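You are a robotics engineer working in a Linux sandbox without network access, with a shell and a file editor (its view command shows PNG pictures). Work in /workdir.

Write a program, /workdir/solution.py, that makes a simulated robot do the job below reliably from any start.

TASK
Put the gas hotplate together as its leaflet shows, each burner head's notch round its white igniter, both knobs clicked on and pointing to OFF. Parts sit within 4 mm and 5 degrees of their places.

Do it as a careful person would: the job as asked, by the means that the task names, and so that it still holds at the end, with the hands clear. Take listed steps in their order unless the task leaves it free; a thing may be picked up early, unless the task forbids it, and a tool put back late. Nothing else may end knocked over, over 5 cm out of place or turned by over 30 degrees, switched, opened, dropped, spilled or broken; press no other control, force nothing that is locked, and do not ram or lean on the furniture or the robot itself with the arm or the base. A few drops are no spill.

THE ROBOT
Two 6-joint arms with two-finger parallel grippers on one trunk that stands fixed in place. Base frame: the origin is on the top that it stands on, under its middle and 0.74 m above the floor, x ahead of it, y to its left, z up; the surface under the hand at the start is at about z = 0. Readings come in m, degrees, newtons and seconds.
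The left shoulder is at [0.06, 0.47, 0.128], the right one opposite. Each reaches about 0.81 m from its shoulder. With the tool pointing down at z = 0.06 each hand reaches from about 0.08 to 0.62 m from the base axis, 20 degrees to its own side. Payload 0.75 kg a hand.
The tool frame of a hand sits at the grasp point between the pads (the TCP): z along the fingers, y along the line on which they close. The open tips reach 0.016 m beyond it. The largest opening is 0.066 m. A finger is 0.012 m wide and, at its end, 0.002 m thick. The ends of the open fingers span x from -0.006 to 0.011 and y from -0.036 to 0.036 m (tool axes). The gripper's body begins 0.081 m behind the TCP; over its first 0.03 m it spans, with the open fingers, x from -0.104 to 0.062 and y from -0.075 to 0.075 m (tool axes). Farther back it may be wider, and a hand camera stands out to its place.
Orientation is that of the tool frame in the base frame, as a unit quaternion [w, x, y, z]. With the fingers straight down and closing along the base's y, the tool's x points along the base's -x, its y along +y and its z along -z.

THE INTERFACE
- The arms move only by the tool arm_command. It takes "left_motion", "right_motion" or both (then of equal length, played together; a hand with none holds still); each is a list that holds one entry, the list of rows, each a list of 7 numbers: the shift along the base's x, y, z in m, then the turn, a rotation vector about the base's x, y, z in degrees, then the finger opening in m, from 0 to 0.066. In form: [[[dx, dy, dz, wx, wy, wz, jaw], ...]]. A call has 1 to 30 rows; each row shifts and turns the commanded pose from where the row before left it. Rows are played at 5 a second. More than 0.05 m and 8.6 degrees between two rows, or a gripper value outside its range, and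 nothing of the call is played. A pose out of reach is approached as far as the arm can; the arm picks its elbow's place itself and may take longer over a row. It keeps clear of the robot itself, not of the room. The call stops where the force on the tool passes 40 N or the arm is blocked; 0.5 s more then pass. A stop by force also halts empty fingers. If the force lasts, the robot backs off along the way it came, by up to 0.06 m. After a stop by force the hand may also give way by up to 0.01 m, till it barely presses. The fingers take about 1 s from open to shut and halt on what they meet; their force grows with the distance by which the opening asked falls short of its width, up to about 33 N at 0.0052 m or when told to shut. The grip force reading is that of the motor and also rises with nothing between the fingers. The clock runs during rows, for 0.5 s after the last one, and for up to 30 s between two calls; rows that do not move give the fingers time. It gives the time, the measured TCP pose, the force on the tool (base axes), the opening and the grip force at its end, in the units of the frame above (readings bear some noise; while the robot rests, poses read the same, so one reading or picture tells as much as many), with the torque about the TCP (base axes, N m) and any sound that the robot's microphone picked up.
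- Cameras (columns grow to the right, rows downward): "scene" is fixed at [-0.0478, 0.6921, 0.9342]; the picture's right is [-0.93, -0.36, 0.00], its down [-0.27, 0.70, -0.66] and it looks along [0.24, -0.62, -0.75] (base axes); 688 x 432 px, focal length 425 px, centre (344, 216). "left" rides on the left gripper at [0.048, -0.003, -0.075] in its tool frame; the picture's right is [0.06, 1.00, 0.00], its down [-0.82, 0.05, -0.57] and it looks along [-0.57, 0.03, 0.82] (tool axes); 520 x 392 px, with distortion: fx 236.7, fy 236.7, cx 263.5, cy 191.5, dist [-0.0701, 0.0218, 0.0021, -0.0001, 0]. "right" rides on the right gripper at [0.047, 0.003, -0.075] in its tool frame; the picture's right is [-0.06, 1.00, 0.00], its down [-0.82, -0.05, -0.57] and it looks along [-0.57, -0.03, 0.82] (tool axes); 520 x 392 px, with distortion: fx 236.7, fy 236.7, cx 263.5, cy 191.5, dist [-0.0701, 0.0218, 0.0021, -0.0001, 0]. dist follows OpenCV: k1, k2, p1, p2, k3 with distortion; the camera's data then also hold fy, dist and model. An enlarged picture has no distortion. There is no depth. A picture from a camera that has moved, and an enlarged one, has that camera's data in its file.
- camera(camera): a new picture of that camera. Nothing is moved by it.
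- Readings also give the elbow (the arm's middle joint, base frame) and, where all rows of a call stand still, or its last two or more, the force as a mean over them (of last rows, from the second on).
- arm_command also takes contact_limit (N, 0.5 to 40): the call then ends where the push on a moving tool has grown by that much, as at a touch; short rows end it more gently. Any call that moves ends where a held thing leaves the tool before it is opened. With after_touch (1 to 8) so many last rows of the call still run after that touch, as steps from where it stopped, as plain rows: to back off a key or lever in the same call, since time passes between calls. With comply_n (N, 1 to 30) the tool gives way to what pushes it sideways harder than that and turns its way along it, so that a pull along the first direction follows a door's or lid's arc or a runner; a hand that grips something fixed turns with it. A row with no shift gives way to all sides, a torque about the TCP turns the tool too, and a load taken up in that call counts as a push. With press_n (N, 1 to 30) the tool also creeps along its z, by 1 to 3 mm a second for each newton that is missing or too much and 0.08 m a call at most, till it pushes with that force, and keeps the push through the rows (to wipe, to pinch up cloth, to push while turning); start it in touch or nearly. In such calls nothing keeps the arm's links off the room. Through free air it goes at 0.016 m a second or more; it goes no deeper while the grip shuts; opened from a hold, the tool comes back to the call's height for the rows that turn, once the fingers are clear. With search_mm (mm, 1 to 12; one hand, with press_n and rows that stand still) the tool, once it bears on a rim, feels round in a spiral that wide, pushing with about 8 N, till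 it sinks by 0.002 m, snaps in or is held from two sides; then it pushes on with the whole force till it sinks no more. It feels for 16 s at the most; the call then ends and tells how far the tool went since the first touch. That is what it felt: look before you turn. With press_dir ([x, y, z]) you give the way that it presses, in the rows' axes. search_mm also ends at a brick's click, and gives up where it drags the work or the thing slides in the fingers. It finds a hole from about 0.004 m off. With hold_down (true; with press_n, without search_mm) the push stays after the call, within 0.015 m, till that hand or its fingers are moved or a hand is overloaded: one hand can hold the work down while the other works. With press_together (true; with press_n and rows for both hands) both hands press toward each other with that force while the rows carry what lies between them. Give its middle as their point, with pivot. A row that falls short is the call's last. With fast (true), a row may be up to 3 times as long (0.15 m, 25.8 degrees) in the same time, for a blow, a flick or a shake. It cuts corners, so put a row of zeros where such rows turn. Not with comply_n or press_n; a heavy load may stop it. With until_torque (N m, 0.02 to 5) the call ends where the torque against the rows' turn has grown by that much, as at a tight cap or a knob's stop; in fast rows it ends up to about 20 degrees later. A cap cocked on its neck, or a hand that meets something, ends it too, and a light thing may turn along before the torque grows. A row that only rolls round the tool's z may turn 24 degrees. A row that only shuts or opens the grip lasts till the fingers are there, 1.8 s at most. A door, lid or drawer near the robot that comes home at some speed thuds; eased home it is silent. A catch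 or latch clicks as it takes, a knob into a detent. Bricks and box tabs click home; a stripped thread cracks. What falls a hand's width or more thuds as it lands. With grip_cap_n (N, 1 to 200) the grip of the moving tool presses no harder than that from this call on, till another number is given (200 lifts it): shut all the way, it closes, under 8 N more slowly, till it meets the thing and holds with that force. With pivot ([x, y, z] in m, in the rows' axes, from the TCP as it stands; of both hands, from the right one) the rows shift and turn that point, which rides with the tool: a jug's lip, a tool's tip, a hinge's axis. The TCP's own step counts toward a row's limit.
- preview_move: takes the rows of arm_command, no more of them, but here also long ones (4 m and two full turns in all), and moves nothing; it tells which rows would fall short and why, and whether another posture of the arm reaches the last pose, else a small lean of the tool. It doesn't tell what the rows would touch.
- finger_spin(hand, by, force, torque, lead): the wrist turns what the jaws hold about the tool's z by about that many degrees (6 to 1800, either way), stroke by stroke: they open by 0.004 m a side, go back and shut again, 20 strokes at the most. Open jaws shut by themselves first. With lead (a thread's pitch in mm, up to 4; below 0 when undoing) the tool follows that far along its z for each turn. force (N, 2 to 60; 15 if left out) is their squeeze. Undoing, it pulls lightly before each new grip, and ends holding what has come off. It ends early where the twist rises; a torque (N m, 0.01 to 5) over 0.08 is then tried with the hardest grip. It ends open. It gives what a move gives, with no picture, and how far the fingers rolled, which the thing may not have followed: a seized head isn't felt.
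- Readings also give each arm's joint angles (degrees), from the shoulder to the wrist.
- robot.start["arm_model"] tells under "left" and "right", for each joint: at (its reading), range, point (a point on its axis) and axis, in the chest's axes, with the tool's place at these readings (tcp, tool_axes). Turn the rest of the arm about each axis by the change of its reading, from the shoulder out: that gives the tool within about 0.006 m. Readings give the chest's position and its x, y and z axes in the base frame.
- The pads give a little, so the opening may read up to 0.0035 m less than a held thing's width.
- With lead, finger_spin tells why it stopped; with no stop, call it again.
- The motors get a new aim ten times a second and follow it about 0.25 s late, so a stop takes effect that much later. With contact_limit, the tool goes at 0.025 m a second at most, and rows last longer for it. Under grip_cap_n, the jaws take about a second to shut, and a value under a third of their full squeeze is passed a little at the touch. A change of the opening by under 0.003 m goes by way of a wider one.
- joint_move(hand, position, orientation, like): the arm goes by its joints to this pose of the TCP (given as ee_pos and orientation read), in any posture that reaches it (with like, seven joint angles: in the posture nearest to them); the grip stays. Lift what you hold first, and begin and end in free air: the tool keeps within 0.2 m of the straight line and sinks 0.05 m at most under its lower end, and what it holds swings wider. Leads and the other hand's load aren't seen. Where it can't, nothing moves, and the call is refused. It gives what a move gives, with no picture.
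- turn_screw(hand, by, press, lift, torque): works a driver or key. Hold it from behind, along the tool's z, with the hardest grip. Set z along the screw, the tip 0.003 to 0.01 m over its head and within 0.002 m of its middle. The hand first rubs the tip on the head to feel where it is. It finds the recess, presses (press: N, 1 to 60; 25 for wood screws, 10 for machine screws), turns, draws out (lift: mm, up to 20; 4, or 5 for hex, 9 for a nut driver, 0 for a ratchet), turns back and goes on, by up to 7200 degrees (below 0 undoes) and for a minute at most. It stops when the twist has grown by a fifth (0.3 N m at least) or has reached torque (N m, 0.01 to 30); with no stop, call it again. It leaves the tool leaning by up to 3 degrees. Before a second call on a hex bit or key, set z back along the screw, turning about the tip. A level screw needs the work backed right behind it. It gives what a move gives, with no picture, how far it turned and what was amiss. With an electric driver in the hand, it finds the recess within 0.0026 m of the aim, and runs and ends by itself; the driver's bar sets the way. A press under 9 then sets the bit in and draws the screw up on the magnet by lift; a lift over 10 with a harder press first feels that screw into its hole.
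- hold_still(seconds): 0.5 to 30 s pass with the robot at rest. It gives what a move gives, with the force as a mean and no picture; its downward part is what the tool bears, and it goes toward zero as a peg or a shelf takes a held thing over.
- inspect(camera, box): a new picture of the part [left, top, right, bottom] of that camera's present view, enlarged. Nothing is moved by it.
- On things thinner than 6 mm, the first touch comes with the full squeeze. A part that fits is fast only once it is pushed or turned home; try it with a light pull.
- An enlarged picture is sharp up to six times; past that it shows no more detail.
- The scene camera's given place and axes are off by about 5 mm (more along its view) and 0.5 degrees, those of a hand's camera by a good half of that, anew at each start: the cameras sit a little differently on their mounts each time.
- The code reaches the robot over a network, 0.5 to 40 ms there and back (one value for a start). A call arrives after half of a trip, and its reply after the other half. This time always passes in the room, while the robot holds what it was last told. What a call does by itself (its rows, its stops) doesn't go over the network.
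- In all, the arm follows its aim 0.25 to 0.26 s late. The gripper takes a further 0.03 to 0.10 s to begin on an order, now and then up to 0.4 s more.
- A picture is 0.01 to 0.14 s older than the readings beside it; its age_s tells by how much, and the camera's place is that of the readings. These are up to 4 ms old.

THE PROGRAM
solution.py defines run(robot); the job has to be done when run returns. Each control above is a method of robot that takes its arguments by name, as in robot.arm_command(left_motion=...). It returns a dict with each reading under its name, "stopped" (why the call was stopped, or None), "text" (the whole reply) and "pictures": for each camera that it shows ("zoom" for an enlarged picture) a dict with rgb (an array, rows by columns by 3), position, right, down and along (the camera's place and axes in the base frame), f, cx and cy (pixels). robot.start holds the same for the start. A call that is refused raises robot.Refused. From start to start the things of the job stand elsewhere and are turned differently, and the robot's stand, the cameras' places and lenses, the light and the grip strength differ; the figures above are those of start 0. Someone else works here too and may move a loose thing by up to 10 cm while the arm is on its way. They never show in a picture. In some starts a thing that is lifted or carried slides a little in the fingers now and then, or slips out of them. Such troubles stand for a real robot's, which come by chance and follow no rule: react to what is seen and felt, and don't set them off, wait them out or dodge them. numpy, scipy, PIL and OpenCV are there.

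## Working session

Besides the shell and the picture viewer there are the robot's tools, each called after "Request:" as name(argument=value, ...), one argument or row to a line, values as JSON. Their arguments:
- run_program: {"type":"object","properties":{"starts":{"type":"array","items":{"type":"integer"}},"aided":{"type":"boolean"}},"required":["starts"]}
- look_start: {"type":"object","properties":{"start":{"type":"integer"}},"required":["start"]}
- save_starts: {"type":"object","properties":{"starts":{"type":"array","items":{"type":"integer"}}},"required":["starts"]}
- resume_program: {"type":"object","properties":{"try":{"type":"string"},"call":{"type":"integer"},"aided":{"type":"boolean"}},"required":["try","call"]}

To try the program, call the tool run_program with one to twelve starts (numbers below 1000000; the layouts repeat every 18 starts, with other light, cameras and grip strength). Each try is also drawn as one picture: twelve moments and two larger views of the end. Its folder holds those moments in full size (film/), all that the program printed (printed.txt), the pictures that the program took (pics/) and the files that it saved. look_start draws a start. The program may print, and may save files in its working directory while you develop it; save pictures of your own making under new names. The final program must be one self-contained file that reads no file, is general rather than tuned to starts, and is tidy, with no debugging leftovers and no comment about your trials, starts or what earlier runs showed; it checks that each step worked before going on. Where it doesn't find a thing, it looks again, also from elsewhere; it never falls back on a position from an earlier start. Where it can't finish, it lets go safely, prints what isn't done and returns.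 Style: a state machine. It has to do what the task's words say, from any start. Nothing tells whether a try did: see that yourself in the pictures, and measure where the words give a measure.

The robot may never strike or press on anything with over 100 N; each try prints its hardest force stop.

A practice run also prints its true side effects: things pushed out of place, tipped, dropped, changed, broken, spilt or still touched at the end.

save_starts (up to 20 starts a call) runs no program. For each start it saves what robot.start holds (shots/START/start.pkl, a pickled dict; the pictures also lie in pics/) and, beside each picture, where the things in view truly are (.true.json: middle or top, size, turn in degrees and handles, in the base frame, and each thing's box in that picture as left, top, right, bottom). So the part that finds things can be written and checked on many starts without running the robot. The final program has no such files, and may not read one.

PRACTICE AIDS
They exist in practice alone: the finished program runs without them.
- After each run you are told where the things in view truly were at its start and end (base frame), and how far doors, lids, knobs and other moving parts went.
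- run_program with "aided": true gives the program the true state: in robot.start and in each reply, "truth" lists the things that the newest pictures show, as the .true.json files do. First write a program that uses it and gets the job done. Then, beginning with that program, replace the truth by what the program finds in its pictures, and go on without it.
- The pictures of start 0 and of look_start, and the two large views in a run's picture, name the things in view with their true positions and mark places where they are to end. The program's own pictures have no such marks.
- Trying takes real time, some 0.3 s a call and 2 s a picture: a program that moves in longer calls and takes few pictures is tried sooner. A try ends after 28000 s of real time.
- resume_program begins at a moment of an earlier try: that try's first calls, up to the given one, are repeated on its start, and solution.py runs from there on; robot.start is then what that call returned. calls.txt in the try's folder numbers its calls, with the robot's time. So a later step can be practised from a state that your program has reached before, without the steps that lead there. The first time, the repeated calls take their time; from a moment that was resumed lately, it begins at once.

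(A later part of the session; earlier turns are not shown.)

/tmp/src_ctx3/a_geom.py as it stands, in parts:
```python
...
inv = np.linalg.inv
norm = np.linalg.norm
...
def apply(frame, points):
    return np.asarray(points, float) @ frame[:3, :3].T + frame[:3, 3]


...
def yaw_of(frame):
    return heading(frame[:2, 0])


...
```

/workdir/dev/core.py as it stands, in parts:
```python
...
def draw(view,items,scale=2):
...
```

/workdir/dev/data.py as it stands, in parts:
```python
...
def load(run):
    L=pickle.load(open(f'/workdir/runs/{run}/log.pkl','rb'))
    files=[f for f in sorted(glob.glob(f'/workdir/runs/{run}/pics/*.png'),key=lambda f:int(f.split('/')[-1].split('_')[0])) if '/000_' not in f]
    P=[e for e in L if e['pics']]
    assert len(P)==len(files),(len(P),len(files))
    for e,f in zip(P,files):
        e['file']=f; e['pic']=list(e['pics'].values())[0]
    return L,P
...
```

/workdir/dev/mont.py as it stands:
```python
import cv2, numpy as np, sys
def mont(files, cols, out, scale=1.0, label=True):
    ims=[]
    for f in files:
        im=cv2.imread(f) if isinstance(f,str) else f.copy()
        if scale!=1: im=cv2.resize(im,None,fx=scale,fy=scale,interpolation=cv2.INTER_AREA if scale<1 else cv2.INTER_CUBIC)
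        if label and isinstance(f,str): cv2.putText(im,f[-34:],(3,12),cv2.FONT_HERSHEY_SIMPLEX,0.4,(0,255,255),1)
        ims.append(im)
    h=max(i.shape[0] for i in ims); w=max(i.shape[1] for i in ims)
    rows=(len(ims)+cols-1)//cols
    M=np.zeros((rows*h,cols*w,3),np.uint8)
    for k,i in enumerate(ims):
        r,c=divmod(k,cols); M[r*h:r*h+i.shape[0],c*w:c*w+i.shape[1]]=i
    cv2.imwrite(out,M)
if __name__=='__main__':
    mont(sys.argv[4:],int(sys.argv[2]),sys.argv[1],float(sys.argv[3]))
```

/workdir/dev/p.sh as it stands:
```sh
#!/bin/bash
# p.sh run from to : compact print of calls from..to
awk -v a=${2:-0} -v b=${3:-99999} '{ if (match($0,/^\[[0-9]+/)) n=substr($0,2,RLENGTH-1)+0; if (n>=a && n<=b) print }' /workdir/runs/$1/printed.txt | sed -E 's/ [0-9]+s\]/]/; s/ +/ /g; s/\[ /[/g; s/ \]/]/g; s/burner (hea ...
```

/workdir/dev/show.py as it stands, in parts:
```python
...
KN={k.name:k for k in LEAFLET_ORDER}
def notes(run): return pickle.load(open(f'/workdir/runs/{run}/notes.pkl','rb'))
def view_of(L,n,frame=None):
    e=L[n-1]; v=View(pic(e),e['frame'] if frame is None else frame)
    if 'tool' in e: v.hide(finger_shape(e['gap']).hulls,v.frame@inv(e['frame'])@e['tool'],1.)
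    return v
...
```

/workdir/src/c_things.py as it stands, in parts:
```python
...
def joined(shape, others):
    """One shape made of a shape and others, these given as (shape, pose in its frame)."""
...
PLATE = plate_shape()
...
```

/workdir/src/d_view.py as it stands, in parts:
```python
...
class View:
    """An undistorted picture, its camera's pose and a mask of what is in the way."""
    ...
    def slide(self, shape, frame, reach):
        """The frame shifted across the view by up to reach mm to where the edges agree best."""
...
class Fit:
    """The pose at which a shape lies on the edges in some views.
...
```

```bash
cd /workdir && cat src/d_view.py src/g_find.py; cat dev/show.py
```

```text
# --------------------------------------------------------------------------
# Pictures, and fitting shapes to them
# --------------------------------------------------------------------------

def camera_frame(picture):
    axes = np.array([picture["right"], picture["down"], picture["along"]], float).T
    return pose(1000 * np.array(picture["position"]), turn(*turn_of(axes)))


def toned(rgb):
    """Colours on a scale that gives dark things as much contrast as bright ones."""
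    return 100 * np.log(rgb.astype(np.float32) + 30)


def edge_field(tone, blur=1.0, faint=1.0):
    """Sharp edges as doubled-angle direction vectors of length up to one."""
    detail = cv2.GaussianBlur(tone, (0, 0), blur) - 0.8 * cv2.GaussianBlur(tone, (0, 0), 3 * blur)
    gx = cv2.Sobel(detail, cv2.CV_32F, 1, 0, scale=1 / 8)
    gy = cv2.Sobel(detail, cv2.CV_32F, 0, 1, scale=1 / 8)
    xx, yy, xy = (cv2.transform(product, np.full((1, 3), 1 / 3))
                  for product in (gx * gx, gy * gy, gx * gy))
    strongest = cv2.dilate(xx + yy, np.ones((3, 3), np.uint8))
    scale = np.sqrt((xx + yy) * strongest) + faint ** 2
    return np.dstack([(xx - yy) / scale, 2 * xy / scale])


def match(field, pixels, normals):
    """For each shift (as a place in the field), how well the edges at pixels + shift agree."""
    pixels = np.round(pixels).astype(int)
    low = np.minimum(pixels.min(0), 0)
    high = np.maximum(pixels.max(0), 0)
    stencil = np.zeros((*(high - low + 1)[::-1], 2), np.float32)
    nx, ny = normals.T
    np.add.at(stencil, (pixels[:, 1] - low[1], pixels[:, 0] - low[0]),
              np.c_[nx * nx - ny * ny, 2 * nx * ny] / len(pixels))
    padded = cv2.copyMakeBorder(field, -low[1], high[1], -low[0], high[0], cv2.BORDER_CONSTANT)
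    return cv2.matchTemplate(padded, stencil, cv2.TM_CCORR)


class View:
    """An undistorted picture, its camera's pose and a mask of what is in the way."""

    def __init__(self, picture, frame):
        self.rgb = np.ascontiguousarray(picture["rgb"], np.uint8)
        self.tone = toned(self.rgb)
        self.smooth = cv2.GaussianBlur(np.sqrt(self.rgb.astype(np.float32) + 20) * 20, (0, 0), 0.7)
        self.f = float(picture["f"])
        self.centre = np.array([picture["cx"], picture["cy"]]) - 0.5
        self.size = np.array(self.rgb.shape[1::-1])
        self.frame = frame
        self.hidden = np.zeros(self.rgb.shape[:2], np.uint8)

    def local(self, points):
        return (np.asarray(points, float) - self.frame[:3, 3]) @ self.frame[:3, :3]

    def project(self, points):
        local = self.local(points)
        return self.centre + self.f * local[..., :2] / np.maximum(local[..., 2:], 1.0)

    def project_plane(self, plane, grid):
        """The pixels of a grid of (x, y) on a plane."""
        lens = np.array([[self.f, 0, self.centre[0]], [0, self.f, self.centre[1]], [0, 0, 1]])
        scaled = cv2.transform(grid, lens @ (inv(self.frame) @ plane)[:3, [0, 1, 3]])
        return scaled[..., :2] / np.maximum(scaled[..., 2:], 1.0)

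    def scale_at(self, point):
        """Pixels per mm."""
        return self.f / max(self.local(point)[2], 30.0)

    def on_level(self, pixels, z):
        """Where the rays through the pixels meet the level z."""
        pixels = np.atleast_2d(pixels)
        rays = np.c_[(pixels - self.centre) / self.f, np.ones(len(pixels))] @ self.frame[:3, :3].T
        return self.frame[:3, 3] + rays * (z - self.frame[2, 3]) / np.minimum(rays[:, 2:], -1e-3)

    def silhouette(self, hulls, frame):
        mask = np.zeros_like(self.hidden)
        for hull in hulls:
            points = apply(frame, hull)
            points = points[self.local(points)[:, 2] > 8]
            if len(points) > 2:
                pixels = np.round(self.project(points)).astype(np.int32)
                cv2.fillConvexPoly(mask, cv2.convexHull(pixels), 1)
        return mask

    def hide(self, hulls, frame, margin=2.0):
        """Masks what a thing covers, and margin mm round it."""
        clear = cv2.distanceTransform(1 - self.silhouette(hulls, frame), cv2.DIST_L2, 3)
        self.hidden[clear < 2 + margin * self.scale_at(frame[:3, 3])] = 1

    def free(self, pixels):
        """Which of the pixels are in the picture and not masked."""
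        (cols, rows), (width, height) = np.moveaxis(pixels, -1, 0), self.size
        inside = (cols > 3) & (rows > 3) & (cols < width - 4) & (rows < height - 4)
        spot = tuple(np.where(inside, values + 0.5, 0).astype(int) for values in (rows, cols))
        return inside & (self.hidden[spot] == 0)

    def sample(self, image, pixels):
        return cv2.remap(image, pixels.astype(np.float32), None, cv2.INTER_LINEAR,
                         borderMode=cv2.BORDER_REPLICATE)

    def outline(self, shape, frame):
        """The edge samples that can be seen: their numbers, places, pixels and normals."""
        eye = apply(inv(frame), self.frame[:3, 3])
        points, tangents = shape.contour(eye)
        pixels = self.project(apply(frame, points))
        index = np.flatnonzero(self.free(pixels))
        index = index[shape.shows(points[index], eye)]
        points, pixels = points[index], pixels[index]
        along = unit(self.project(apply(frame, points + 0.1 * tangents[index])) - pixels)
        return index, points, pixels, along[:, ::-1] * [1, -1]

    def edges_across(self, pixels, normals, reach):
        """Offsets along each normal at which an edge may lie, and how clear each is (0 to 1)."""
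        steps = np.arange(-reach - 4, reach + 5)
        across = pixels[:, None] + steps[:, None] * normals[:, None]
        along = (normals[:, ::-1] * [1, -1])[:, None]
        strips = [self.sample(self.smooth, across + k * along) for k in (-1.5, 0, 1.5)]
        profile = sum(strips) / 3
        slope = norm(profile[:, 2:] - profile[:, :-2], axis=2) / 2
        skew = norm(strips[2] - strips[0], axis=2)[:, 4:-4] / 3
        before, here, after = slope[:, 2:-4], slope[:, 3:-3], slope[:, 4:-2]
        rise = here - np.minimum(slope[:, :-6], slope[:, 6:])
        peak = (here >= before) & (here > after) & (skew < 0.5 * here + 0.5) & (rise > 0.4 * here)
        offset = steps[4:-4] + 0.5 * (after - before) / np.maximum(2 * here - before - after, 1e-3)
        clarity = np.clip((rise - 0.8) / 2.5, 0, 1) * peak * self.free(across[:, 4:-4])
        return np.where(peak, offset, 0), clarity

    def slide(self, shape, frame, reach):
        """The frame shifted across the view by up to reach mm to where the edges agree best."""
        _, points, pixels, normals = self.outline(shape, frame)
        if len(points) < 12:
            return frame, 0.0
        scale = self.scale_at(apply(frame, points.mean(0)))
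        shrink = min(1.0, 1.2 / scale)
        size = tuple(np.round(self.size * shrink).astype(int))
        field = edge_field(cv2.resize(self.tone, size, interpolation=cv2.INTER_AREA))
        field[cv2.resize(self.hidden, size, interpolation=cv2.INTER_NEAREST) > 0] = 0
        middle = np.round(pixels.mean(0) * shrink)
        score = match(field, (pixels + 0.5) * shrink - 0.5 - middle, normals)
        score = cv2.GaussianBlur(score, (0, 0), 0.8)
        rows, cols = np.indices(score.shape)
        score[np.hypot(cols - middle[0], rows - middle[1]) > reach * scale * shrink] = -1
        _, best, _, spot = cv2.minMaxLoc(score)
        shift = self.frame[:3, :2] @ (spot - middle) / (scale * shrink)
        return pose(shift) @ frame, best


class Fit:
    """The pose at which a shape lies on the edges in some views.

    guess and spread (standard deviations of its shift and turn) hold what the
    edges leave open; slack is how far (mm) an edge may be from its start.
    """

    def __init__(self, views, shape, guess, spread, slack=2.0, start=None):
        self.frame = guess if start is None else start
        self.support, self.count, self.info = 0.0, 0, np.zeros((6, 6))
        prior = np.diag(1 / np.square(np.array(spread, float)))
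        for stage in (1.0, 0.6, 0.35, 0.2, 0.0, 0.0):
            found = [self._search(view, shape, slack * stage) for view in views]
            found = [edges for edges in found if edges]
            if not found:
                self.support, self.count = 0.0, 0
                return
            for _ in range(4):
                rows, miss, weight, hit = map(np.concatenate, zip(*map(self._equations, found)))
                self.info = rows.T @ (rows * weight[:, None])
                pull = rows.T @ (weight * miss) - prior @ between(guess, self.frame)
                self.frame = moved(self.frame, np.linalg.solve(self.info + prior, pull))
            self.support, self.count = float(hit.mean()), len(hit)

    def _search(self, view, shape, slack):
        _, points, pixels, normals = view.outline(shape, self.frame)
        if len(points) < 12:
            return None
        scale = view.scale_at(apply(self.frame, points.mean(0)))
        width = max(slack * scale, 0.15 * scale, 0.8)
        offset, clarity = view.edges_across(pixels, normals, int(2.5 * width) + 2)
        return view, points, pixels, normals, offset, clarity, width

    def _equations(self, found):
        view, points, pixels, normals, offset, clarity, width = found
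        places = apply(self.frame, points)
        now = view.project(places)
        apart = offset - np.sum((now - pixels) * normals, axis=1, keepdims=True)
        likely = clarity * np.exp(-0.5 * (apart / width) ** 2)
        total = likely.sum(1)
        inward = -np.sum(normals * (now - view.centre), axis=1) / view.f
        slope = np.c_[normals, inward] @ view.frame[:3, :3].T * view.f / view.local(places)[:, 2:]
        rows = np.c_[slope, np.radians(np.cross(places - self.frame[:3, 3], slope))]
        miss = (likely * apart).sum(1) / (total + 1e-9)
        return rows, miss, total / (total + 0.15) / width ** 2, likely.max(1) > 0.25


# --------------------------------------------------------------------------
# Finding and measuring things
# --------------------------------------------------------------------------

WORKTOP = np.array([[-80.0, -720.0], [800.0, 720.0]])
LYING = (10, 10, 2, 0.3, 0.3, 6)    # spread of a pose that rests on a level
LOOSE = (4, 4, 4, 4, 4, 4)          # spread of a pose that may be askew


class Overhead:
    """A view redrawn as seen square to a plane, in which to search for outlines that lie flat."""

    def __init__(self, view, grain, plane, low, high):
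        self.view, self.grain, self.plane, self.fields = view, grain, plane, {}
        self.grid = np.dstack(np.meshgrid(*[np.arange(a, b, grain, dtype=np.float32)
                                            for a, b in zip(low, high)]))
        scale = view.scale_at(view.on_level(view.size / 2, plane[2, 3])[0])
        self.tone = cv2.GaussianBlur(view.tone, (0, 0), max(0.4 * grain * scale, 0.3))

    @classmethod
    def of_worktop(cls, view, grain):
        seen = view.on_level(block((0, view.size[0]), (0, view.size[1]), (0,))[:, :2], 0)
        seen = np.vstack([seen, view.on_level(view.project(seen), 110)])[:, :2]
        low = np.clip(seen.min(0), WORKTOP[0], WORKTOP[1] - 50)
        return cls(view, grain, np.eye(4), low, np.clip(seen.max(0), low + 50, WORKTOP[1]))

    def field(self, z):
        if z not in self.fields:
            view = self.view
            pixels = view.project_plane(self.plane @ pose((0, 0, z)), self.grid)
            field = edge_field(view.sample(self.tone, pixels))
            self.fields[z] = field * view.free(pixels)[..., None]
        return self.fields[z]

    def search(self, plan, level, yaws, least, count):
        """Up to count (score, pose) of an outline that stands on a level, best first."""
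        plan = np.vstack(plan)
        best = np.full(self.grid.shape[:2], -1, np.float32)
        best_yaw = np.zeros_like(best)
        for yaw in yaws:
            rot, score = turn(z=yaw)[:2, :2], 0
            for z in np.unique(plan[:, 2]):
                edges = plan[plan[:, 2] == z]
                normals = (edges[:, 3:5] @ rot.T)[:, ::-1] * [1, -1]
                score += len(edges) / len(plan) * match(
                    self.field(level + z), edges[:, :2] @ rot.T / self.grain, normals)
            score = cv2.GaussianBlur(score, (0, 0), 0.7)
            best_yaw[score > best] = yaw
            best = np.maximum(best, score)
        found = []
        while len(found) < count and best.max() > least:
            _, score, _, (col, row) = cv2.minMaxLoc(best)
            place = pose((*self.grid[row, col], level), turn(z=best_yaw[row, col]))
            found.append((score, self.plane @ place))
            cv2.circle(best, (col, row), int(np.abs(plan[:, :2]).max() / self.grain), -1, -1)
        return found


def search_askew(view, kind, near, reach):
    """Poses, the likeliest first, in which a part may lie at any slant and height near a place."""
    grain = min(kind.radius / 15, 2.4)
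    half = np.full(2, reach + kind.radius)
    yaws = range(0, 90, 5) if kind is GRATE else (0,)
    found = []
    for slant in range(0, 34 if kind is GRATE else 56, 11):
        for bearing in np.linspace(0, 360, max(slant // 2, 1), endpoint=False):
            plane = pose((*near[:2], 50), turn(z=bearing) @ turn(y=slant))
            overhead = Overhead(view, grain, plane, -half, half)
            depth = 50 + 0.7 * reach * np.sin(np.radians(slant))
            for level in np.arange(-depth, depth, 13).round():
                found += overhead.search(kind.plan, level, yaws, 0.15, 3)
    return [frame for _, frame in sorted(found, key=lambda entry: -entry[0])]


def around(kind, frame, margin):
    """Points that enclose a part."""
    return apply(frame, drum(kind.radius + margin, 0, kind.height))


def redness(view, frame):
    """The share of red where a knob's skirt would be."""
    pixels = view.project(apply(frame, circle(13, 12, 24)[:, :3]))
    red, green, blue = view.sample(view.rgb, pixels[None])[0].astype(float).T
    free = view.free(pixels)
    return np.sum((red > 1.9 * np.maximum(green, blue)) & free) / max(free.sum(), 1)


def facing(view, kind, frame):
    """The frame turned about its axis to where the part's marks show best."""
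    marks = Shape([kind.marks], kind.shape.solid, [])
    width = max(0.6 * view.scale_at(frame[:3, 3]), 1.0)

    def score(turned):
        _, points, pixels, normals = view.outline(marks, turned)
        if not len(points):
            return 0.0
        offset, clarity = view.edges_across(pixels, normals, int(2 * width) + 1)
        return (clarity * np.exp(-0.5 * (offset / width) ** 2)).max(1).sum()

    return max((frame @ pose(rot=turn(z=yaw)) for yaw in range(0, 360, 3)), key=score)


def measure(view, kind, guess, reach, spread, turned=False):
    """Fits a part that is within reach mm of a guess; if turned, it may point any way."""
    fits = []
    if not kind.period:
        spread = (*spread[:5], 0.01)
    for start in (guess, view.slide(kind.shape, guess, reach)[0]):
        middle = apply(start, (0, 0, kind.height / 2))
        level = apply(guess, (0, 0, kind.height / 2))[2]
        start = pose(view.on_level(view.project(middle), level)[0] - middle) @ start
        if turned and kind.marks is not None:
            centred = Fit([view], kind.shape, start, spread).frame
            start = facing(view, kind, centred)
        fits.append(Fit([view], kind.shape, start, spread))
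    best = max(fits, key=lambda fit: fit.support).frame
    ray = best[:3, 3] - view.frame[:3, 3]
    for start in (guess, pose(-0.03 * ray) @ best, pose(0.03 * ray) @ best):
        fits.append(Fit([view], kind.shape, start, spread, slack=0.5))
    return max(fits, key=lambda fit: fit.support)


def measure_tipped(view, kind, guess, reach, pivot):
    """Fits a part that may have tipped about a pivot: far about its y, less so about its x."""
    best = measure(view, kind, guess, reach, LOOSE)
    near, far = np.arange(-20, 21, 5), np.arange(30, 61, 10)
    for swing in sorted(block(near, np.r_[near, far, -far], (0,)), key=norm)[1:]:
        if best.support > 0.74:
            break
        fit = measure(view, kind, pivot @ pose(rot=turn(*swing)) @ inv(pivot) @ guess, 6, LOOSE)
        if fit.support > best.support + 0.05 and fit.count > 50:
            best = fit
    return best


def measure_load(arm, kind):
    """Measures how a part sits in a hand, where it may have slid or swung; gives the view."""
    view = arm.look(around(kind, arm.tool @ arm.grip, 8))
    fit = measure_tipped(view, kind, arm.tool @ arm.grip, 8, arm.tool @ pose(FINGERTIP - (0, 0, 3)))
    if fit.support < 0.6:
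        return None
    arm.grip = inv(arm.tool) @ fit.frame
    return view


def in_place(kind, frame, seat, most_twist):
    """Whether a part's pose is that of its seat. Glare on its rim can make it seem too low."""
    off = frame[:3, 3] - seat[:3, 3]
    twist = abs(wrap(yaw_of(frame) - yaw_of(seat), kind.period)) if kind.period else 0
    return (norm(off[:2]) < 3.3 and -5.5 < off[2] < 2.2 and twist < most_twist
            and tilt_of(frame) < (6 if kind is CAP else 4))


def believable(view, kind, fit):
    """Whether a fit has found a part of this kind, seen well enough to be sure."""
    eye = view.frame[:3, 3] - fit.frame[:3, 3]
    in_view = view.free(view.project(around(kind, fit.frame, 0))).mean()
    if fit.count < (60 if in_view > 0.6 else 200) or unit(eye)[2] < 0.55:
        return False
    return fit.support > 0.68 and (redness(view, fit.frame) > 0.5) == (kind is KNOB)


"""show.py run n n ... : pictures with what was fitted on them"""
from core import *
import sys
KN={k.name:k for k in LEAFLET_ORDER}
def notes(run): return pickle.load(open(f'/workdir/runs/{run}/notes.pkl','rb'))
def view_of(L,n,frame=None):
    e=L[n-1]; v=View(pic(e),e['frame'] if frame is None else frame)
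    if 'tool' in e: v.hide(finger_shape(e['gap']).hulls,v.frame@inv(e['frame'])@e['tool'],1.)
    return v
def show(run,ns,scale=1):
    L,P=load(run); N=notes(run); ims=[]
    for n in ns:
        if 'file' not in L[n-1]: continue
        v=view_of(L,n); items=[]
        for m in N:
            if m.get('view')!=n: continue
            C=v.frame@inv(m['frame'])
            if m['what']=='measure': items.append((KN[m['kind']].shape,C@m['out']))
            if m['what']=='bearings':
                items.append((joined(PLATE,[(KN[k].shape,inv(m['plate'])@F) for k,F in m['parts']]),C@m['out']))
                if len(items)==1: v.hidden=np.unpackbits(m['hidden'])[:v.hidden.size].reshape(v.hidden.shape)
        im=draw(v,items,scale); cv2.putText(im,f'{run} {n}',(4,14),0,.45,(0,255,255)); ims.append(im)
    return ims
if __name__=='__main__':
    ims=[]; run=None
    for a in sys.argv[1:]:
        if 'start' in a: run=a
        else: ims+=show(run,range(int(a.split('-')[0]),int(a.split('-')[-1])+1))
    mont(ims,min(len(ims),3 if len(ims)<7 else 4),'/workdir/pics/m1.png')
```

```bash
cd /workdir/dev && python3 show.py 023_start122 589-590 595-596 600-601 && cat core.py data.py | head -60
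```

```text
import glob
for _f in sorted(glob.glob('/workdir/src/[a-z]_*.py')): exec(compile(open(_f).read(),_f,'exec'))
from data import *
def draw(view,items,scale=2):
    im=cv2.resize(view.rgb[:,:,::-1],None,fx=scale,fy=scale,interpolation=cv2.INTER_CUBIC)
    m=cv2.resize(view.hidden,im.shape[1::-1],interpolation=cv2.INTER_NEAREST)
    cv2.drawContours(im,cv2.findContours(m,cv2.RETR_LIST,cv2.CHAIN_APPROX_NONE)[0],-1,(255,128,0),1)
    for shape,frame in items:
        _,P,px,n=view.outline(shape,frame)
        if len(P)==0: continue
        off,cl=view.edges_across(px,n,4)
        w=max(.8,.15*view.scale_at(frame[:3,3]))
        ok=(cl*np.exp(-.5*(off/w)**2)).max(1)>.25
        for p,o in zip(px,ok): cv2.circle(im,tuple(np.round(((p+.5)*scale-.5)*8).astype(int)),8 if scale>1.2 else 5,(0,255,0) if o else (255,0,255),-1,cv2.LINE_AA,3)
    return im
def bundle(build,dims,obs,fixed=(),iters=8,w0=3,sd=2.0):
    """obs: list of [view, frame]"""
    keys=[k for k in dims if k not in fixed]; d0=dict(dims)
    for it in range(iters):
        sh=build(dims); shs=[build({**dims,k:dims[k]+1e-4}) for k in keys]
        K=len(keys); A=np.eye(K)/sd**2; b=np.array([d0[k]-dims[k] for k in keys])/sd**2; back=[]; sup=[]
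        for o in obs:
            v,F=o; idx,P,px,n=v.outline(sh,F)
            width=max(.8,w0*0.7**it)
            off,cl=v.edges_across(px,n,int(2.5*width)+2)
            f=Fit.__new__(Fit); f.frame=F
            rows,miss,w,hit=f._equations((v,P,px,n,off,cl,width)); sup.append(hit.mean())
            eye=apply(inv(F),v.frame[:3,3])
            D=np.array([np.sum(((s.contour(eye)[0][idx]-P)@F[:3,:3].T)*rows[:,:3],1)/1e-4 for s in shs]).T
            U=rows.T@(rows*w[:,None])+np.eye(6)*.01; W=rows.T@(D*w[:,None]); g=rows.T@(w*miss)
            Ui=inv(U); A+=D.T@(D*w[:,None])-W.T@Ui@W; b+=D.T@(w*miss)-W.T@Ui@g; back.append((Ui,W,g))
        x=np.linalg.solve(A,b)
        for k,dx in zip(keys,x): dims[k]+=dx
        for o,(Ui,W,g) in zip(obs,back): o[1]=moved(o[1],Ui@(g-W@x))
    s=np.sqrt(np.diag(inv(A)))
    print(' '.join(f'{k}={dims[k]:.2f}({e:.2f})' for k,e in zip(keys,s)),'support',np.round(sup,2) if len(sup)<12 else np.mean(sup))
    return build(dims)
from mont import mont
import pickle,glob,cv2,numpy as np,json
np.set_printoptions(suppress=True,precision=2,linewidth=200)
def load(run):
    L=pickle.load(open(f'/workdir/runs/{run}/log.pkl','rb'))
    files=[f for f in sorted(glob.glob(f'/workdir/runs/{run}/pics/*.png'),key=lambda f:int(f.split('/')[-1].split('_')[0])) if '/000_' not in f]
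    P=[e for e in L if e['pics']]
    assert len(P)==len(files),(len(P),len(files))
    for e,f in zip(P,files):
        e['file']=f; e['pic']=list(e['pics'].values())[0]
    return L,P
def pic(e):
    p=dict(e['pic']); p['rgb']=cv2.imread(e['file'])[:,:,::-1].copy(); return p
def ortho(p,x0,x1,y0,y1,z,res):
    xs=np.arange(x1,x0,-res); ys=np.arange(y1,y0,-res)
    X,Y=np.meshgrid(xs,ys,indexing='ij')
    D=np.stack([X,Y,X*0+z],-1)-p['position']
    w=D@p['along']
    return cv2.remap(p['rgb'],(p['cx']+p['f']*(D@p['right'])/w).astype('f4'),(p['cy']+p['f']*(D@p['down'])/w).astype('f4'),cv2.INTER_LINEAR)
```

View /workdir/pics/m1.png

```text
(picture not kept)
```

```bash
cd /workdir && W=230 dev/p.sh 023_start141 1560 1740 | cut -c1-260 | tail -40; grep -h "plate moved" runs/023_start141/printed.txt | cut -c1-140; for d in runs/02[0-3]_*; do echo $d $(grep -h "plate moved" $d/printed.txt | awk '{print $7}' | sort -n | head -3); done
```

```text
[1624] meas grate sup 0.89 348 at [376.1 69.2 56.8] yaw 89.5 tilt 0.2 d [-0.1 0.3 0.2 0. 0. 0.2] | T [6.1 -4.9 -0.2] yaw -0.5 tilt 0
[1625] meas cap sup 0.91 148 at [375.8 68.2 76.8] yaw -45.6 tilt 1.6 d [-0.1 0.2 0. 0.1 -0.6 0.] | T [5.6 -4.7 0.3] yaw 0.0 tilt 0
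[1626] meas head sup 0.98 57 at [376.6 67.2 61.1] yaw -1.4 tilt 0.5 d [0.2 0. -0.5 0.5 0.7 0.] | T [6.6 -4.9 -0.9] yaw -0.4 tilt 0
[1627] meas pan sup 0.9 238 at [374.6 67.9 52.5] yaw -45.6 tilt 0.4 d [-0. 0.1 -0.4 -0.2 -0.6 -0.] | T [6.5 -5. -0.5] yaw 0.0 tilt 0
[1629] bearings True sup 0.83 1244 [0.54 -0.14 0.08 0.1 -0.13 -0.]
[1630] meas grate sup 0.9 351 at [376.3 68.8 56.7] yaw 89.4 tilt 0.2 d [0.1 -0.1 0.1 -0.4 -0.1 0.1] | T [6.2 -5.1 -0.3] yaw -0.6 tilt 0
[1631] meas cap sup 0.78 139 at [375.3 66.6 77.6] yaw -45.6 tilt 0.8 d [-0.7 -1.4 0.8 1.3 0.1 0.] | T [5.2 -6.5 1.1] yaw 0.0 tilt 0
[1632] meas head sup 0.93 54 at [376.7 67.1 61.1] yaw -1.8 tilt 0.9 d [0.3 0. -0.5 -0.9 0.5 -0.4] | T [6.7 -4.7 -0.9] yaw -0.8 tilt 0
[1633] meas pan sup 0.88 217 at [374.5 67.9 52.6] yaw -45.6 tilt 0.2 d [-0. 0.1 -0.3 0.2 -0.5 -0.] | T [6.5 -5.1 -0.4] yaw 0.0 tilt 0
[1636] bearings True sup 0.81 1154 [-0.91 0.81 0.5 -0.13 0.01 -0.05]
[1637] meas grate sup 0.88 320 at [376. 68.8 56.6] yaw 89.3 tilt 0.1 d [-0.2 -0.1 -0. -0.2 0.1 -0.] | T [6.1 -5.2 -0.4] yaw -0.7 tilt 0
[1638] meas cap sup 0.86 148 at [376.4 68.1 77.] yaw -45.7 tilt 2.9 d [0.5 0.1 0.2 0.2 -2.1 0.] | T [6. -4.8 0.5] yaw 0.0 tilt 0
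[1639] meas head sup 0.88 82 at [376.5 67.1 61.4] yaw -1.7 tilt 0.5 d [0. -0.1 -0.2 0.5 0.2 -0.3] | T [6.4 -5. -0.6] yaw -0.7 tilt 0
[1640] meas pan sup 0.95 238 at [374.5 67.8 53.1] yaw -45.6 tilt 0.4 d [-0. -0. 0.2 -0.1 -0.6 -0.] | T [6.5 -5.2 0.1] yaw 0.0 tilt 0
[1643] bearings True sup 0.86 1110 [-0.41 0.33 0.13 0.04 -0.03 0.01]
[1644] meas grate sup 0.9 342 at [375.5 -108.5 57.2] yaw -0.6 tilt 0.5 d [0. -0.4 0.1 -0.5 -0. 0.1] | T [4.5 -5.3 0.2] yaw -0.6 tilt 0
[1645] meas cap sup 0.93 146 at [373.8 -110.2 77.5] yaw -30.6 tilt 0.6 d [-0.5 -0.3 0.1 -0.1 0.6 -0.] | T [3.7 -6.2 1.] yaw 0.0 tilt 0
[1646] meas head sup 0.98 56 at [375.2 -108.7 60.3] yaw 0.9 tilt 0.8 d [0.6 -0.1 -1.3 -0.1 0.9 -0.] | T [5.4 -5.6 -1.7] yaw -0.1 tilt 0
[1647] meas pan sup 0.91 232 at [375.3 -108.6 52.9] yaw 29.4 tilt 0.1 d [0. -0.1 -0.5 0.3 -0.1 -0.] | T [4.2 -5.6 -0.1] yaw 0.0 tilt 0
[1649] bearings True sup 0.81 1256 [0.7 -1.21 -0.08 0.2 0. -0.04]
[1650] meas grate sup 0.91 354 at [375.5 -108. 56.9] yaw -0.6 tilt 0.1 d [0.1 0.1 -0.1 -0.1 -0.1 0.1] | T [4.5 -5. -0.1] yaw -0.6 tilt 0
[1651] meas cap sup 0.88 150 at [374.6 -109.3 76.1] yaw -30.6 tilt 2.3 d [0.3 0.5 -1.4 0.7 -0.9 0.] | T [4.3 -5.5 -0.4] yaw 0.0 tilt 0
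[1652] meas head sup 1.0 55 at [375.1 -109.4 61.2] yaw 0.6 tilt 0.4 d [0.5 -0.8 -0.5 -0.1 0.3 -0.2] | T [5.2 -6.3 -0.8] yaw -0.4 tilt 0
[1653] meas pan sup 0.92 236 at [375.2 -108.5 53.] yaw 29.4 tilt 0.2 d [-0.1 -0. -0.5 0.1 -0.2 0.] | T [4.1 -5.5 -0.] yaw 0.0 tilt 0
[1656] bearings True sup 0.85 1141 [-1.2 0.48 0.8 -0.2 -0.09 0.04]
[1657] meas grate sup 0.91 329 at [375.5 -108.4 57.] yaw -0.6 tilt 0.3 d [0.1 -0.2 0. -0.3 -0.2 0.1] | T [4.5 -5.2 0.] yaw -0.6 tilt 0
[1658] meas cap sup 0.96 136 at [374.5 -110.3 77.3] yaw -30.6 tilt 1.1 d [0.3 -0.4 -0.1 0.4 1.8 0.] | T [4.6 -6.4 0.8] yaw 0.0 tilt 0
[1659] meas head sup 0.92 89 at [374.8 -108.8 61.5] yaw 0.3 tilt 1.0 d [0.1 -0.2 -0.1 -0.6 -0.2 -0.5] | T [4.8 -5.6 -0.5] yaw -0.7 tilt 0
[1660] meas pan sup 0.93 222 at [375.2 -108.4 53.1] yaw 29.4 tilt 0.1 d [-0. 0. -0.3 0.2 -0. 0.] | T [4.2 -5.5 0.1] yaw 0.0 tilt 0
[1660] CHOOSE
[1661] plate moved True sup 0.19 316 [4.37 5.82 0.15 0.05 -0.17 -0.39]
[1661] LOCATE
[1674] leaflet (array([648., 225., -0.]), -93)
[1674] CALIBRATE
CALIBRATE: the hands' cameras do not agree on the hotplate
[1720] RECOVER
[1720] LOCATE
[1732] leaflet (array([648., 225., -0.]), -93)
[1732] CALIBRATE
CALIBRATE: the hands' cameras do not agree on the hotplate
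[103 172s]   plate moved True sup 0.18 383 [ 0.41  4.48  0.38 -0.77 -0.52 -0.15]
[159 268s]   plate moved False sup 0.33 39 [ 1.01  1.01  0.02 -0.    0.11 -3.52]
[245 366s]   plate moved False sup 0.33 39 [ 1.79  1.03  0.01 -0.02  0.11 -3.47]
[289 423s]   plate moved False sup 0.57 37 [-7.27  8.47  0.09  0.01 -0.05  0.69]
[348 499s]   plate moved False sup 0.7 30 [ 0.02  8.34  0.11 -0.03 -0.02  0.78]
[428 594s]   plate moved False sup 0.24 207 [-14.34   6.38  -0.03  -0.5    0.21   1.15]
[451 647s]   plate moved True sup 0.21 276 [-3.62  7.36  0.12 -0.26 -0.09  0.75]
[507 748s]   plate moved False sup 0.65 31 [  1.45 -10.98  -0.13   0.04  -0.01   0.62]
[580 832s]   plate moved False sup 0.7 30 [  3.76 -11.    -0.12   0.04  -0.     0.62]
[636 909s]   plate moved False sup 0.7 30 [  4.52 -10.98  -0.11   0.03  -0.     0.64]
[681 968s]   plate moved True sup 0.09 1577 [-0.41  0.69  2.   -0.12 -0.48 -3.03]
[737 1069s]   plate moved False sup 1.0 16 [-0.01 -0.92 -0.01  0.    0.01 -0.21]
[852 1195s]   plate moved True sup 0.18 317 [-5.37 -5.53 -0.87 -1.31 -0.05 -0.44]
[915 1315s]   plate moved False sup 1.0 17 [ 0.    0.11  0.   -0.   -0.02  0.54]
[943 1365s]   plate moved True sup 0.19 345 [-1.79 -3.79 -0.7  -1.15 -0.13  0.4 ]
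[999 1467s]   plate moved False sup 1.0 16 [-0.   -0.27 -0.    0.    0.   -0.07]
[1070 1547s]   plate moved True sup 0.18 405 [ 3.82 -5.59 -1.02 -1.5   0.22 -0.02]
[1126 1646s]   plate moved False sup 1.0 15 [ 0.    0.13  0.   -0.   -0.    0.05]
[1196 1726s]   plate moved False sup 1.0 15 [ 0.    0.15  0.   -0.   -0.    0.05]
[1230 1772s]   plate moved True sup 0.17 349 [-7.31 -4.04 -0.78 -1.2  -0.06 -0.14]
[1286 1872s]   plate moved False sup 1.0 16 [-0.   -0.13 -0.    0.    0.   -0.08]
[1361 1959s]   plate moved True sup 0.13 748 [-0.68  3.06  0.52 -0.02  0.1   2.59]
[1423 2076s]   plate moved False sup 1.0 17 [ 0.    0.06  0.   -0.    0.   -0.04]
[1485 2155s]   plate moved True sup 0.13 1803 [ 1.52 -2.74 -1.29 -1.1  -0.22 -0.26]
[1548 2272s]   plate moved False sup 1.0 15 [ 0.    0.18  0.   -0.    0.   -0.  ]
[1621 2354s]   plate moved False sup 1.0 16 [ 0.    0.13  0.   -0.    0.   -0.04]
[1661 2402s]   plate moved True sup 0.19 316 [ 4.37  5.82  0.15  0.05 -0.17 -0.39]
runs/020_start37 0.76 0.76 0.77
runs/020_start39 0.72 0.72 0.73
runs/020_start49 0.77 0.79 0.8
runs/020_start57 0.72 0.75 0.79
runs/020_start62 0.74 0.74 0.74
runs/020_start8 0.61 0.72 0.76
runs/021_start100 0.71 0.73 0.73
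runs/021_start101 0.77 0.77 0.77
runs/021_start102 0.71 0.74 0.75
runs/021_start104 0.79 0.81 0.81
runs/021_start105 0.59 0.71 0.76
runs/021_start106 0.73 0.73 0.75
runs/021_start107 0.65 0.75 0.78
runs/021_start108 0.75 0.77 0.77
runs/021_start110 0.69 0.74 0.76
runs/021_start112 0.79 0.8 0.81
runs/021_start113 0.75 0.78 0.79
runs/021_start114 0.57 0.58 0.6
runs/022_start120 0.69 0.75 0.77
runs/022_start121 0.61 0.76 0.78
runs/022_start122 0.75 0.79 0.8
runs/022_start123 0.78 0.79 0.79
runs/022_start124 0.73 0.74 0.74
runs/022_start125 0.68 0.72 0.74
runs/022_start126 0.76 0.77 0.78
runs/022_start127 0.75 0.75 0.76
runs/022_start128 0.68 0.68 0.73
runs/022_start129 0.77 0.78 0.79
runs/023_start104 0.78 0.79 0.79
runs/023_start122 0.76 0.76 0.76
runs/023_start140 0.0 0.7 0.73
runs/023_start141 0.09 0.13 0.13
runs/023_start142 0.63 0.73 0.78
runs/023_start143 0.7 0.74 0.74
```

```bash
cd /workdir && W=330 dev/p.sh 023_start141 0 165 | grep -v -E "meas|ADD" | cut -c1-330; grep -n "plate moved" runs/023_start140/printed.txt | awk '$7<0.6' | cut -c1-150; cd dev; python3 - <<'E'
from core import *
L,P=load('023_start141')
print([(e['n'],e['args']['box']) for e in P if e['args']['camera']=='scene'][:16])
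E
```

```text
[0] LOCATE
[14] leaflet (array([638., -26., 0.]), -88)
[14] CALIBRATE
[60] calib 13 miss 0.34 plate [375.93 -20.12 64. 0. 0. -0.63] (array([0.1, -0.1, -0.2, 1.5, -2.7, -1.1]), array([-0.9, -0.3, 1.9, 0.1, -0.1, -0.4])) (array([-0.4, 0.1, 0. , -1.4, 0.2, -0.6]), array([0.2, -2.7, 2.8, 0. , 0.2, -0.]))
[62] leaflet (array([645., -5., 0.]), -91)
[62] SURVEY
[102] CHOOSE
[103] plate moved True sup 0.18 383 [0.41 4.48 0.38 -0.77 -0.52 -0.15]
[103] LOCATE
[111] leaflet (array([641., -29., 0.]), -89)
[111] CALIBRATE
[156] calib 14 miss 0.44 plate [376.06 -19.92 64. 0. 0. -0.62] (array([0.1, -0.1, -0.3, 1.5, -2.6, -1.1]), array([-1. , -0.3, 2.7, 0.1, -0.1, -0.4])) (array([-0.4, 0.2, -0.1, -1.4, 0.2, -0.6]), array([0.2, -2.7, 2.8, 0.1, 0.1, -0.]))
[158] leaflet (array([696., 97., 0.]), -92)
[158] SURVEY
[158] CHOOSE
[159] plate moved False sup 0.33 39 [1.01 1.01 0.02 -0. 0.11 -3.52]
[159] APPROACH pan left burner 1 from [297. 332. 1.] to [377. 68. 53.] cost 3.11 lean 0 yaws 135 89
486:[1128 1466s]   plate moved False sup 0.0 0 [0. 0. 0. 0. 0. 0.]
[(3, [0, 0, 688, 432]), (4, [241, 115, 356, 187]), (5, [284, 109, 399, 181]), (14, [329, 90, 540, 295]), (61, [283, 177, 407, 282]), (62, [334, 90, 546, 296]), (103, [286, 178, 405, 278]), (105, [0, 0, 688, 432]), (106, [242, 115, 356, 187]), (107, [284, 109, 399, 181]), (111, [334, 90, 547, 296]), (157, [283, 177, 408, 282]), (158, [332, 103, 543, 307]), (159, [285, 191, 403, 290]), (245, [285, 191, 403, 290]), (289, [285, 191, 403, 290])]
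```

```bash
cd /workdir/dev; python3 - <<'E'
from show import *
run='023_start141'; L,P=load(run); N=notes(run)
pl=[m for m in N if m['what']=='leaflet']
ims=[]
for n in (3,4,5,14,61,103,157,159,1661):
    v=view_of(L,n); F=[m for m in pl if m['n']>=n-45][0]['plate']
    im=draw(v,[(PLATE,F)],1); cv2.putText(im,str(n),(4,14),0,.45,(0,255,255)); ims.append(im)
mont(ims,3,'/workdir/pics/m1.png')
print(L[2]['left_joint angles'] if 'left_joint angles' in L[2] else L[1]['left_joint angles'], L[2]['pic']['position'])
E
```

```text
[-21.8, -3.1, 0.0, 101.1, -0.2, 82.1, 0.2] [-0.21 -1.47  1.06]
```

View /workdir/pics/m1.png

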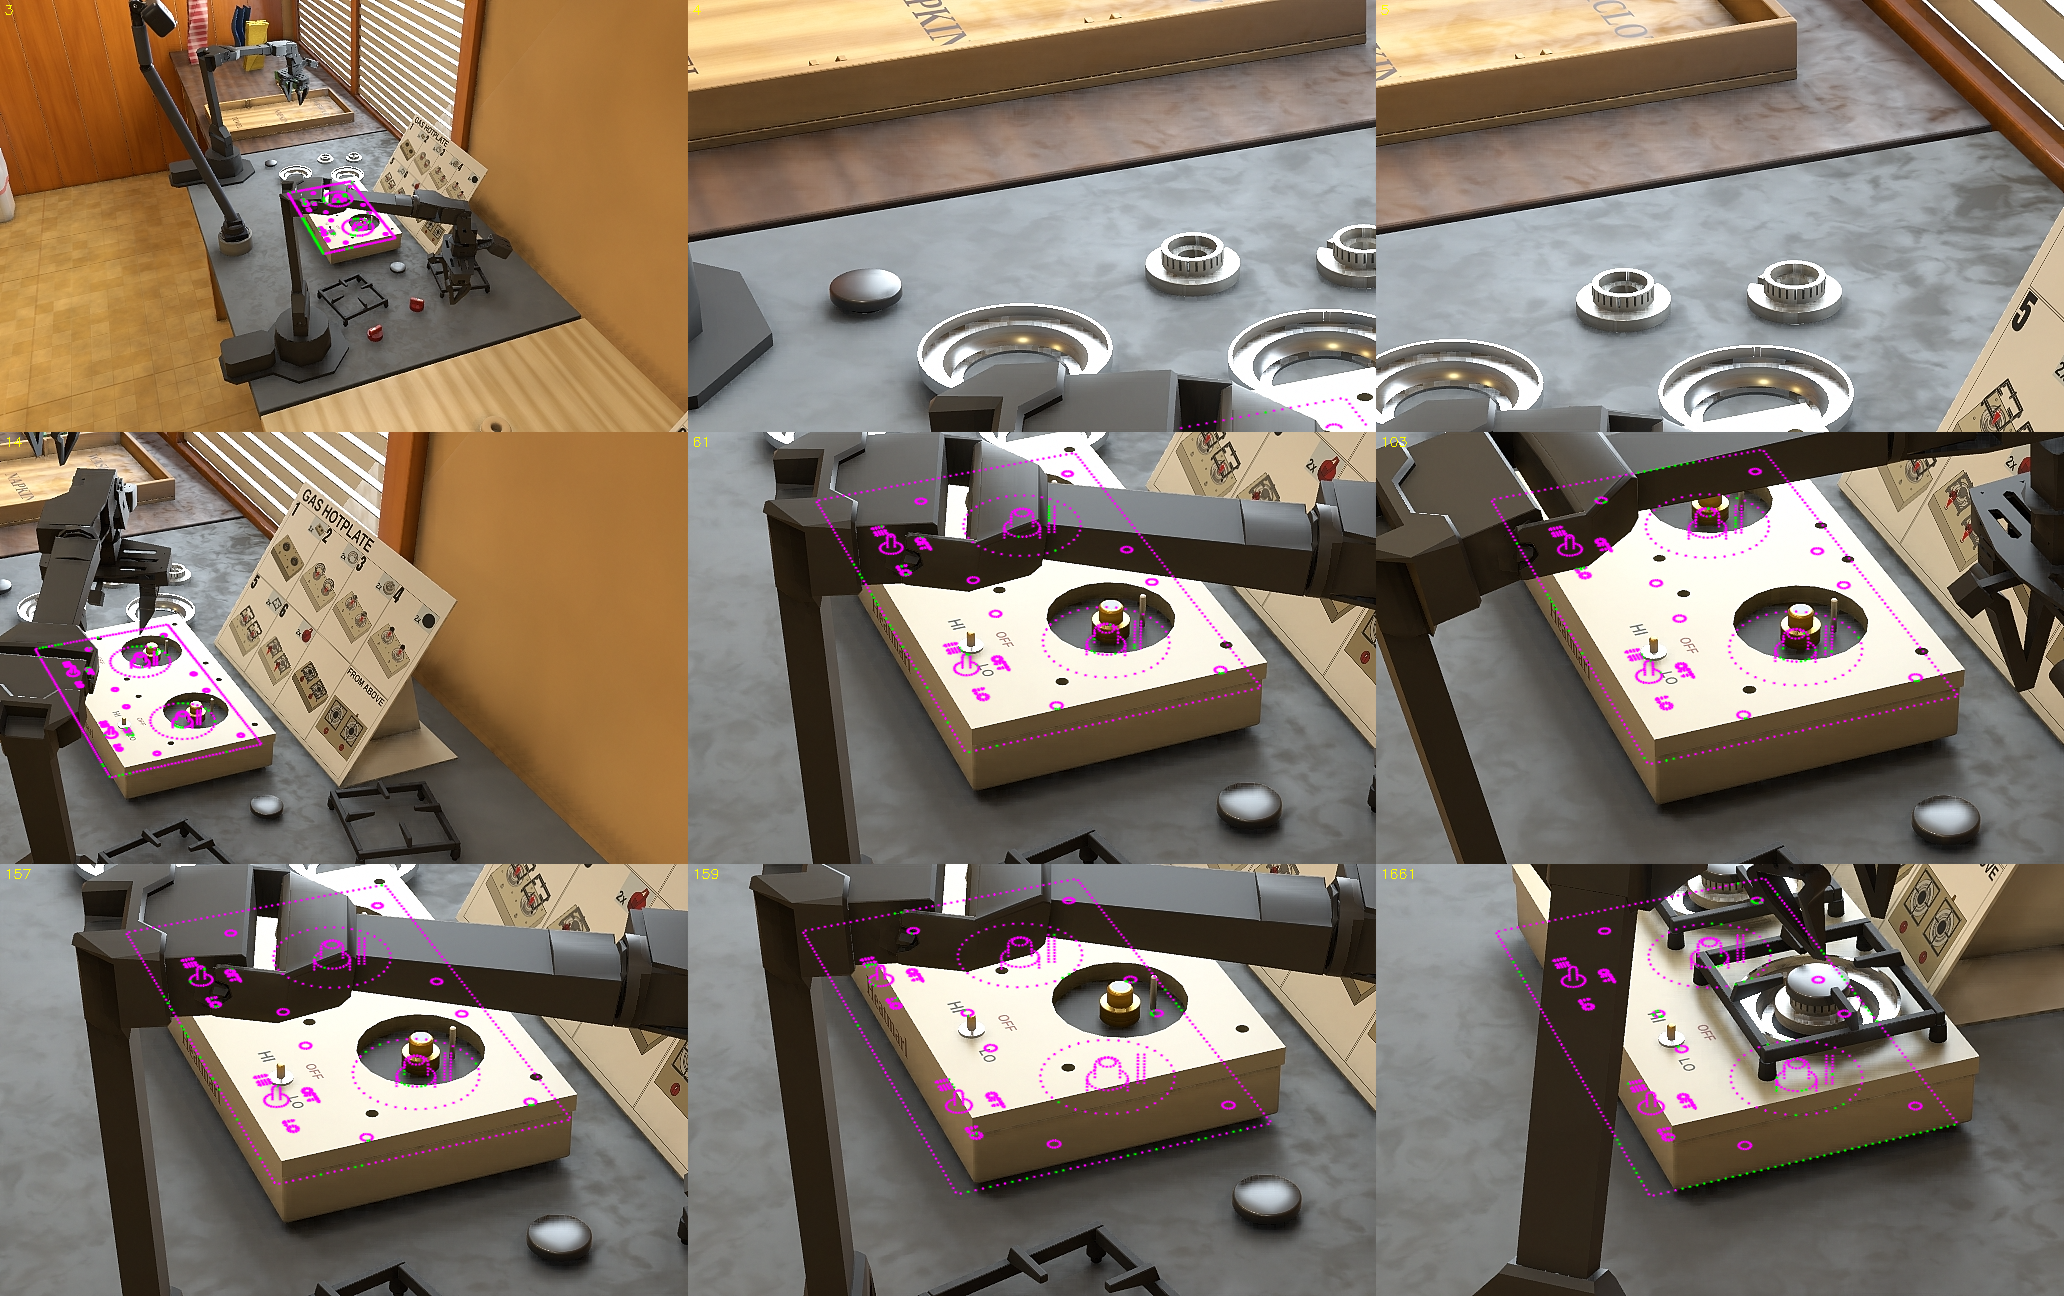

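```bash
cd /workdir/dev; cat > bear_test.py <<'E'
"""bear_test.py NNN... : error of the held part's place on the hotplate, by variants of bearings"""
from show import *
from multiprocessing import Pool
cv2.setNumThreads(1)
def covered(shape,others):
    s=joined(shape,others); s.edges=shape.edges; return s
def fit_of(views,shape,plate):
    starts=(plate,views[0].slide(shape,plate,12)[0])
    return max((Fit(views,shape,plate,(5,5,5,.1,.1,.5),start=s) for s in starts),key=lambda f:f.support)
def one(run):
    L,P=load(run); N=notes(run); out=[]
    Pt=next(np.array(t['centre'])*1000 for e in L for t in e.get('truth') or [] if 'gas' in t['name'])
    Pt=np.array([round((Pt[0]+21.5)/10)*10,round(Pt[1]/5)*5,64]); cnt={}
    for i,m in enumerate(N):
        if m['what']=='state' and m['name']=='insert':
            kind=KN[m['kind']]; cnt[kind]=cnt.get(kind,0)+1
            if cnt[kind]>4: continue
            B=[b for b in N[max(0,i-6):i] if b['what']=='bearings'][-2:]
            M=max([q for q in N[max(0,i-200):i] if q['what']=='measure' and q['view']==B[1]['view']],key=lambda q:q['support'])
            views=[]
            for b in B:
                v=View(pic(L[b['view']-1]),b['frame']); v.hidden=np.unpackbits(b['hidden'])[:v.hidden.size].reshape(v.hidden.shape); views.append(v)
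            plate=B[0]['plate']; others=[(KN[k].shape,inv(plate)@F) for k,F in B[0]['parts']]
            c=apply(M['out'],(0,0,kind.height/2))
            T=[np.array(t['centre'])*1000 for t in L[B[1]['view']-1]['truth'] if kind.name in t['name']]
            if not T: continue
            t=min(T,key=lambda t:norm(t-c))-Pt
            f=fit_of(views,covered(PLATE,others),plate)
            out.append((run,B[1]['view'],kind.name,apply(inv(B[0]['out']),c)-t,apply(inv(f.frame),c)-t,f.support,f.count,yaw_of(B[0]['out'])-yaw_of(f.frame)))
    return out
if __name__=='__main__':
    runs=[d.split('/')[-1] for n in sys.argv[1:] for d in sorted(glob.glob(f'/workdir/runs/{n}_*'))]
    R=sum(Pool(2).map(one,runs),[]); pickle.dump(R,open('/tmp/bear.pkl','wb'))
    for k in KN:
        S=[r for r in R if r[2]==k]; a=np.array([r[3] for r in S]); b=np.array([r[4] for r in S])
        print(k,len(S),'joint',a.mean(0),a.std(0),np.percentile(norm(a[:,:2],axis=1),[50,90,100]),'| own',b.mean(0),b.std(0),np.percentile(norm(b[:,:2],axis=1),[50,90,100]),'diff',np.percentile(norm((a-b)[:,:2],axis=1),[50,90,100]),'sup',np.percentile([r[5] for r in S],[0,10,50]),'count',np.percentile([r[6] for r in S],[0,10,50]))
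    for r in R:
        if norm((r[3]-r[4])[:2])>.8: print(*r[:5],round(r[5],2),r[6],round(r[7],2))
E
time python3 bear_test.py 020 021 022 023
```

```text
multiprocessing.pool.RemoteTraceback: 
"""
Traceback (most recent call last):
  File "/workdir/dev/bear_test.py", line 19, in one
    M=max([q for q in N[max(0,i-200):i] if q['what']=='measure' and q['view']==B[1]['view']],key=lambda q:q['support'])
                                                                               ~^^^
IndexError: list index out of range
"""

The above exception was the direct cause of the following exception:

Traceback (most recent call last):
  File "/workdir/dev/bear_test.py", line 33, in <module>
    R=sum(Pool(2).map(one,runs),[]); pickle.dump(R,open('/tmp/bear.pkl','wb'))
          ~~~~~~~~~~~^^^^^^^^^^
IndexError: list index out of range

real	0m9.895s
user	0m7.008s
sys	0m0.500s
```

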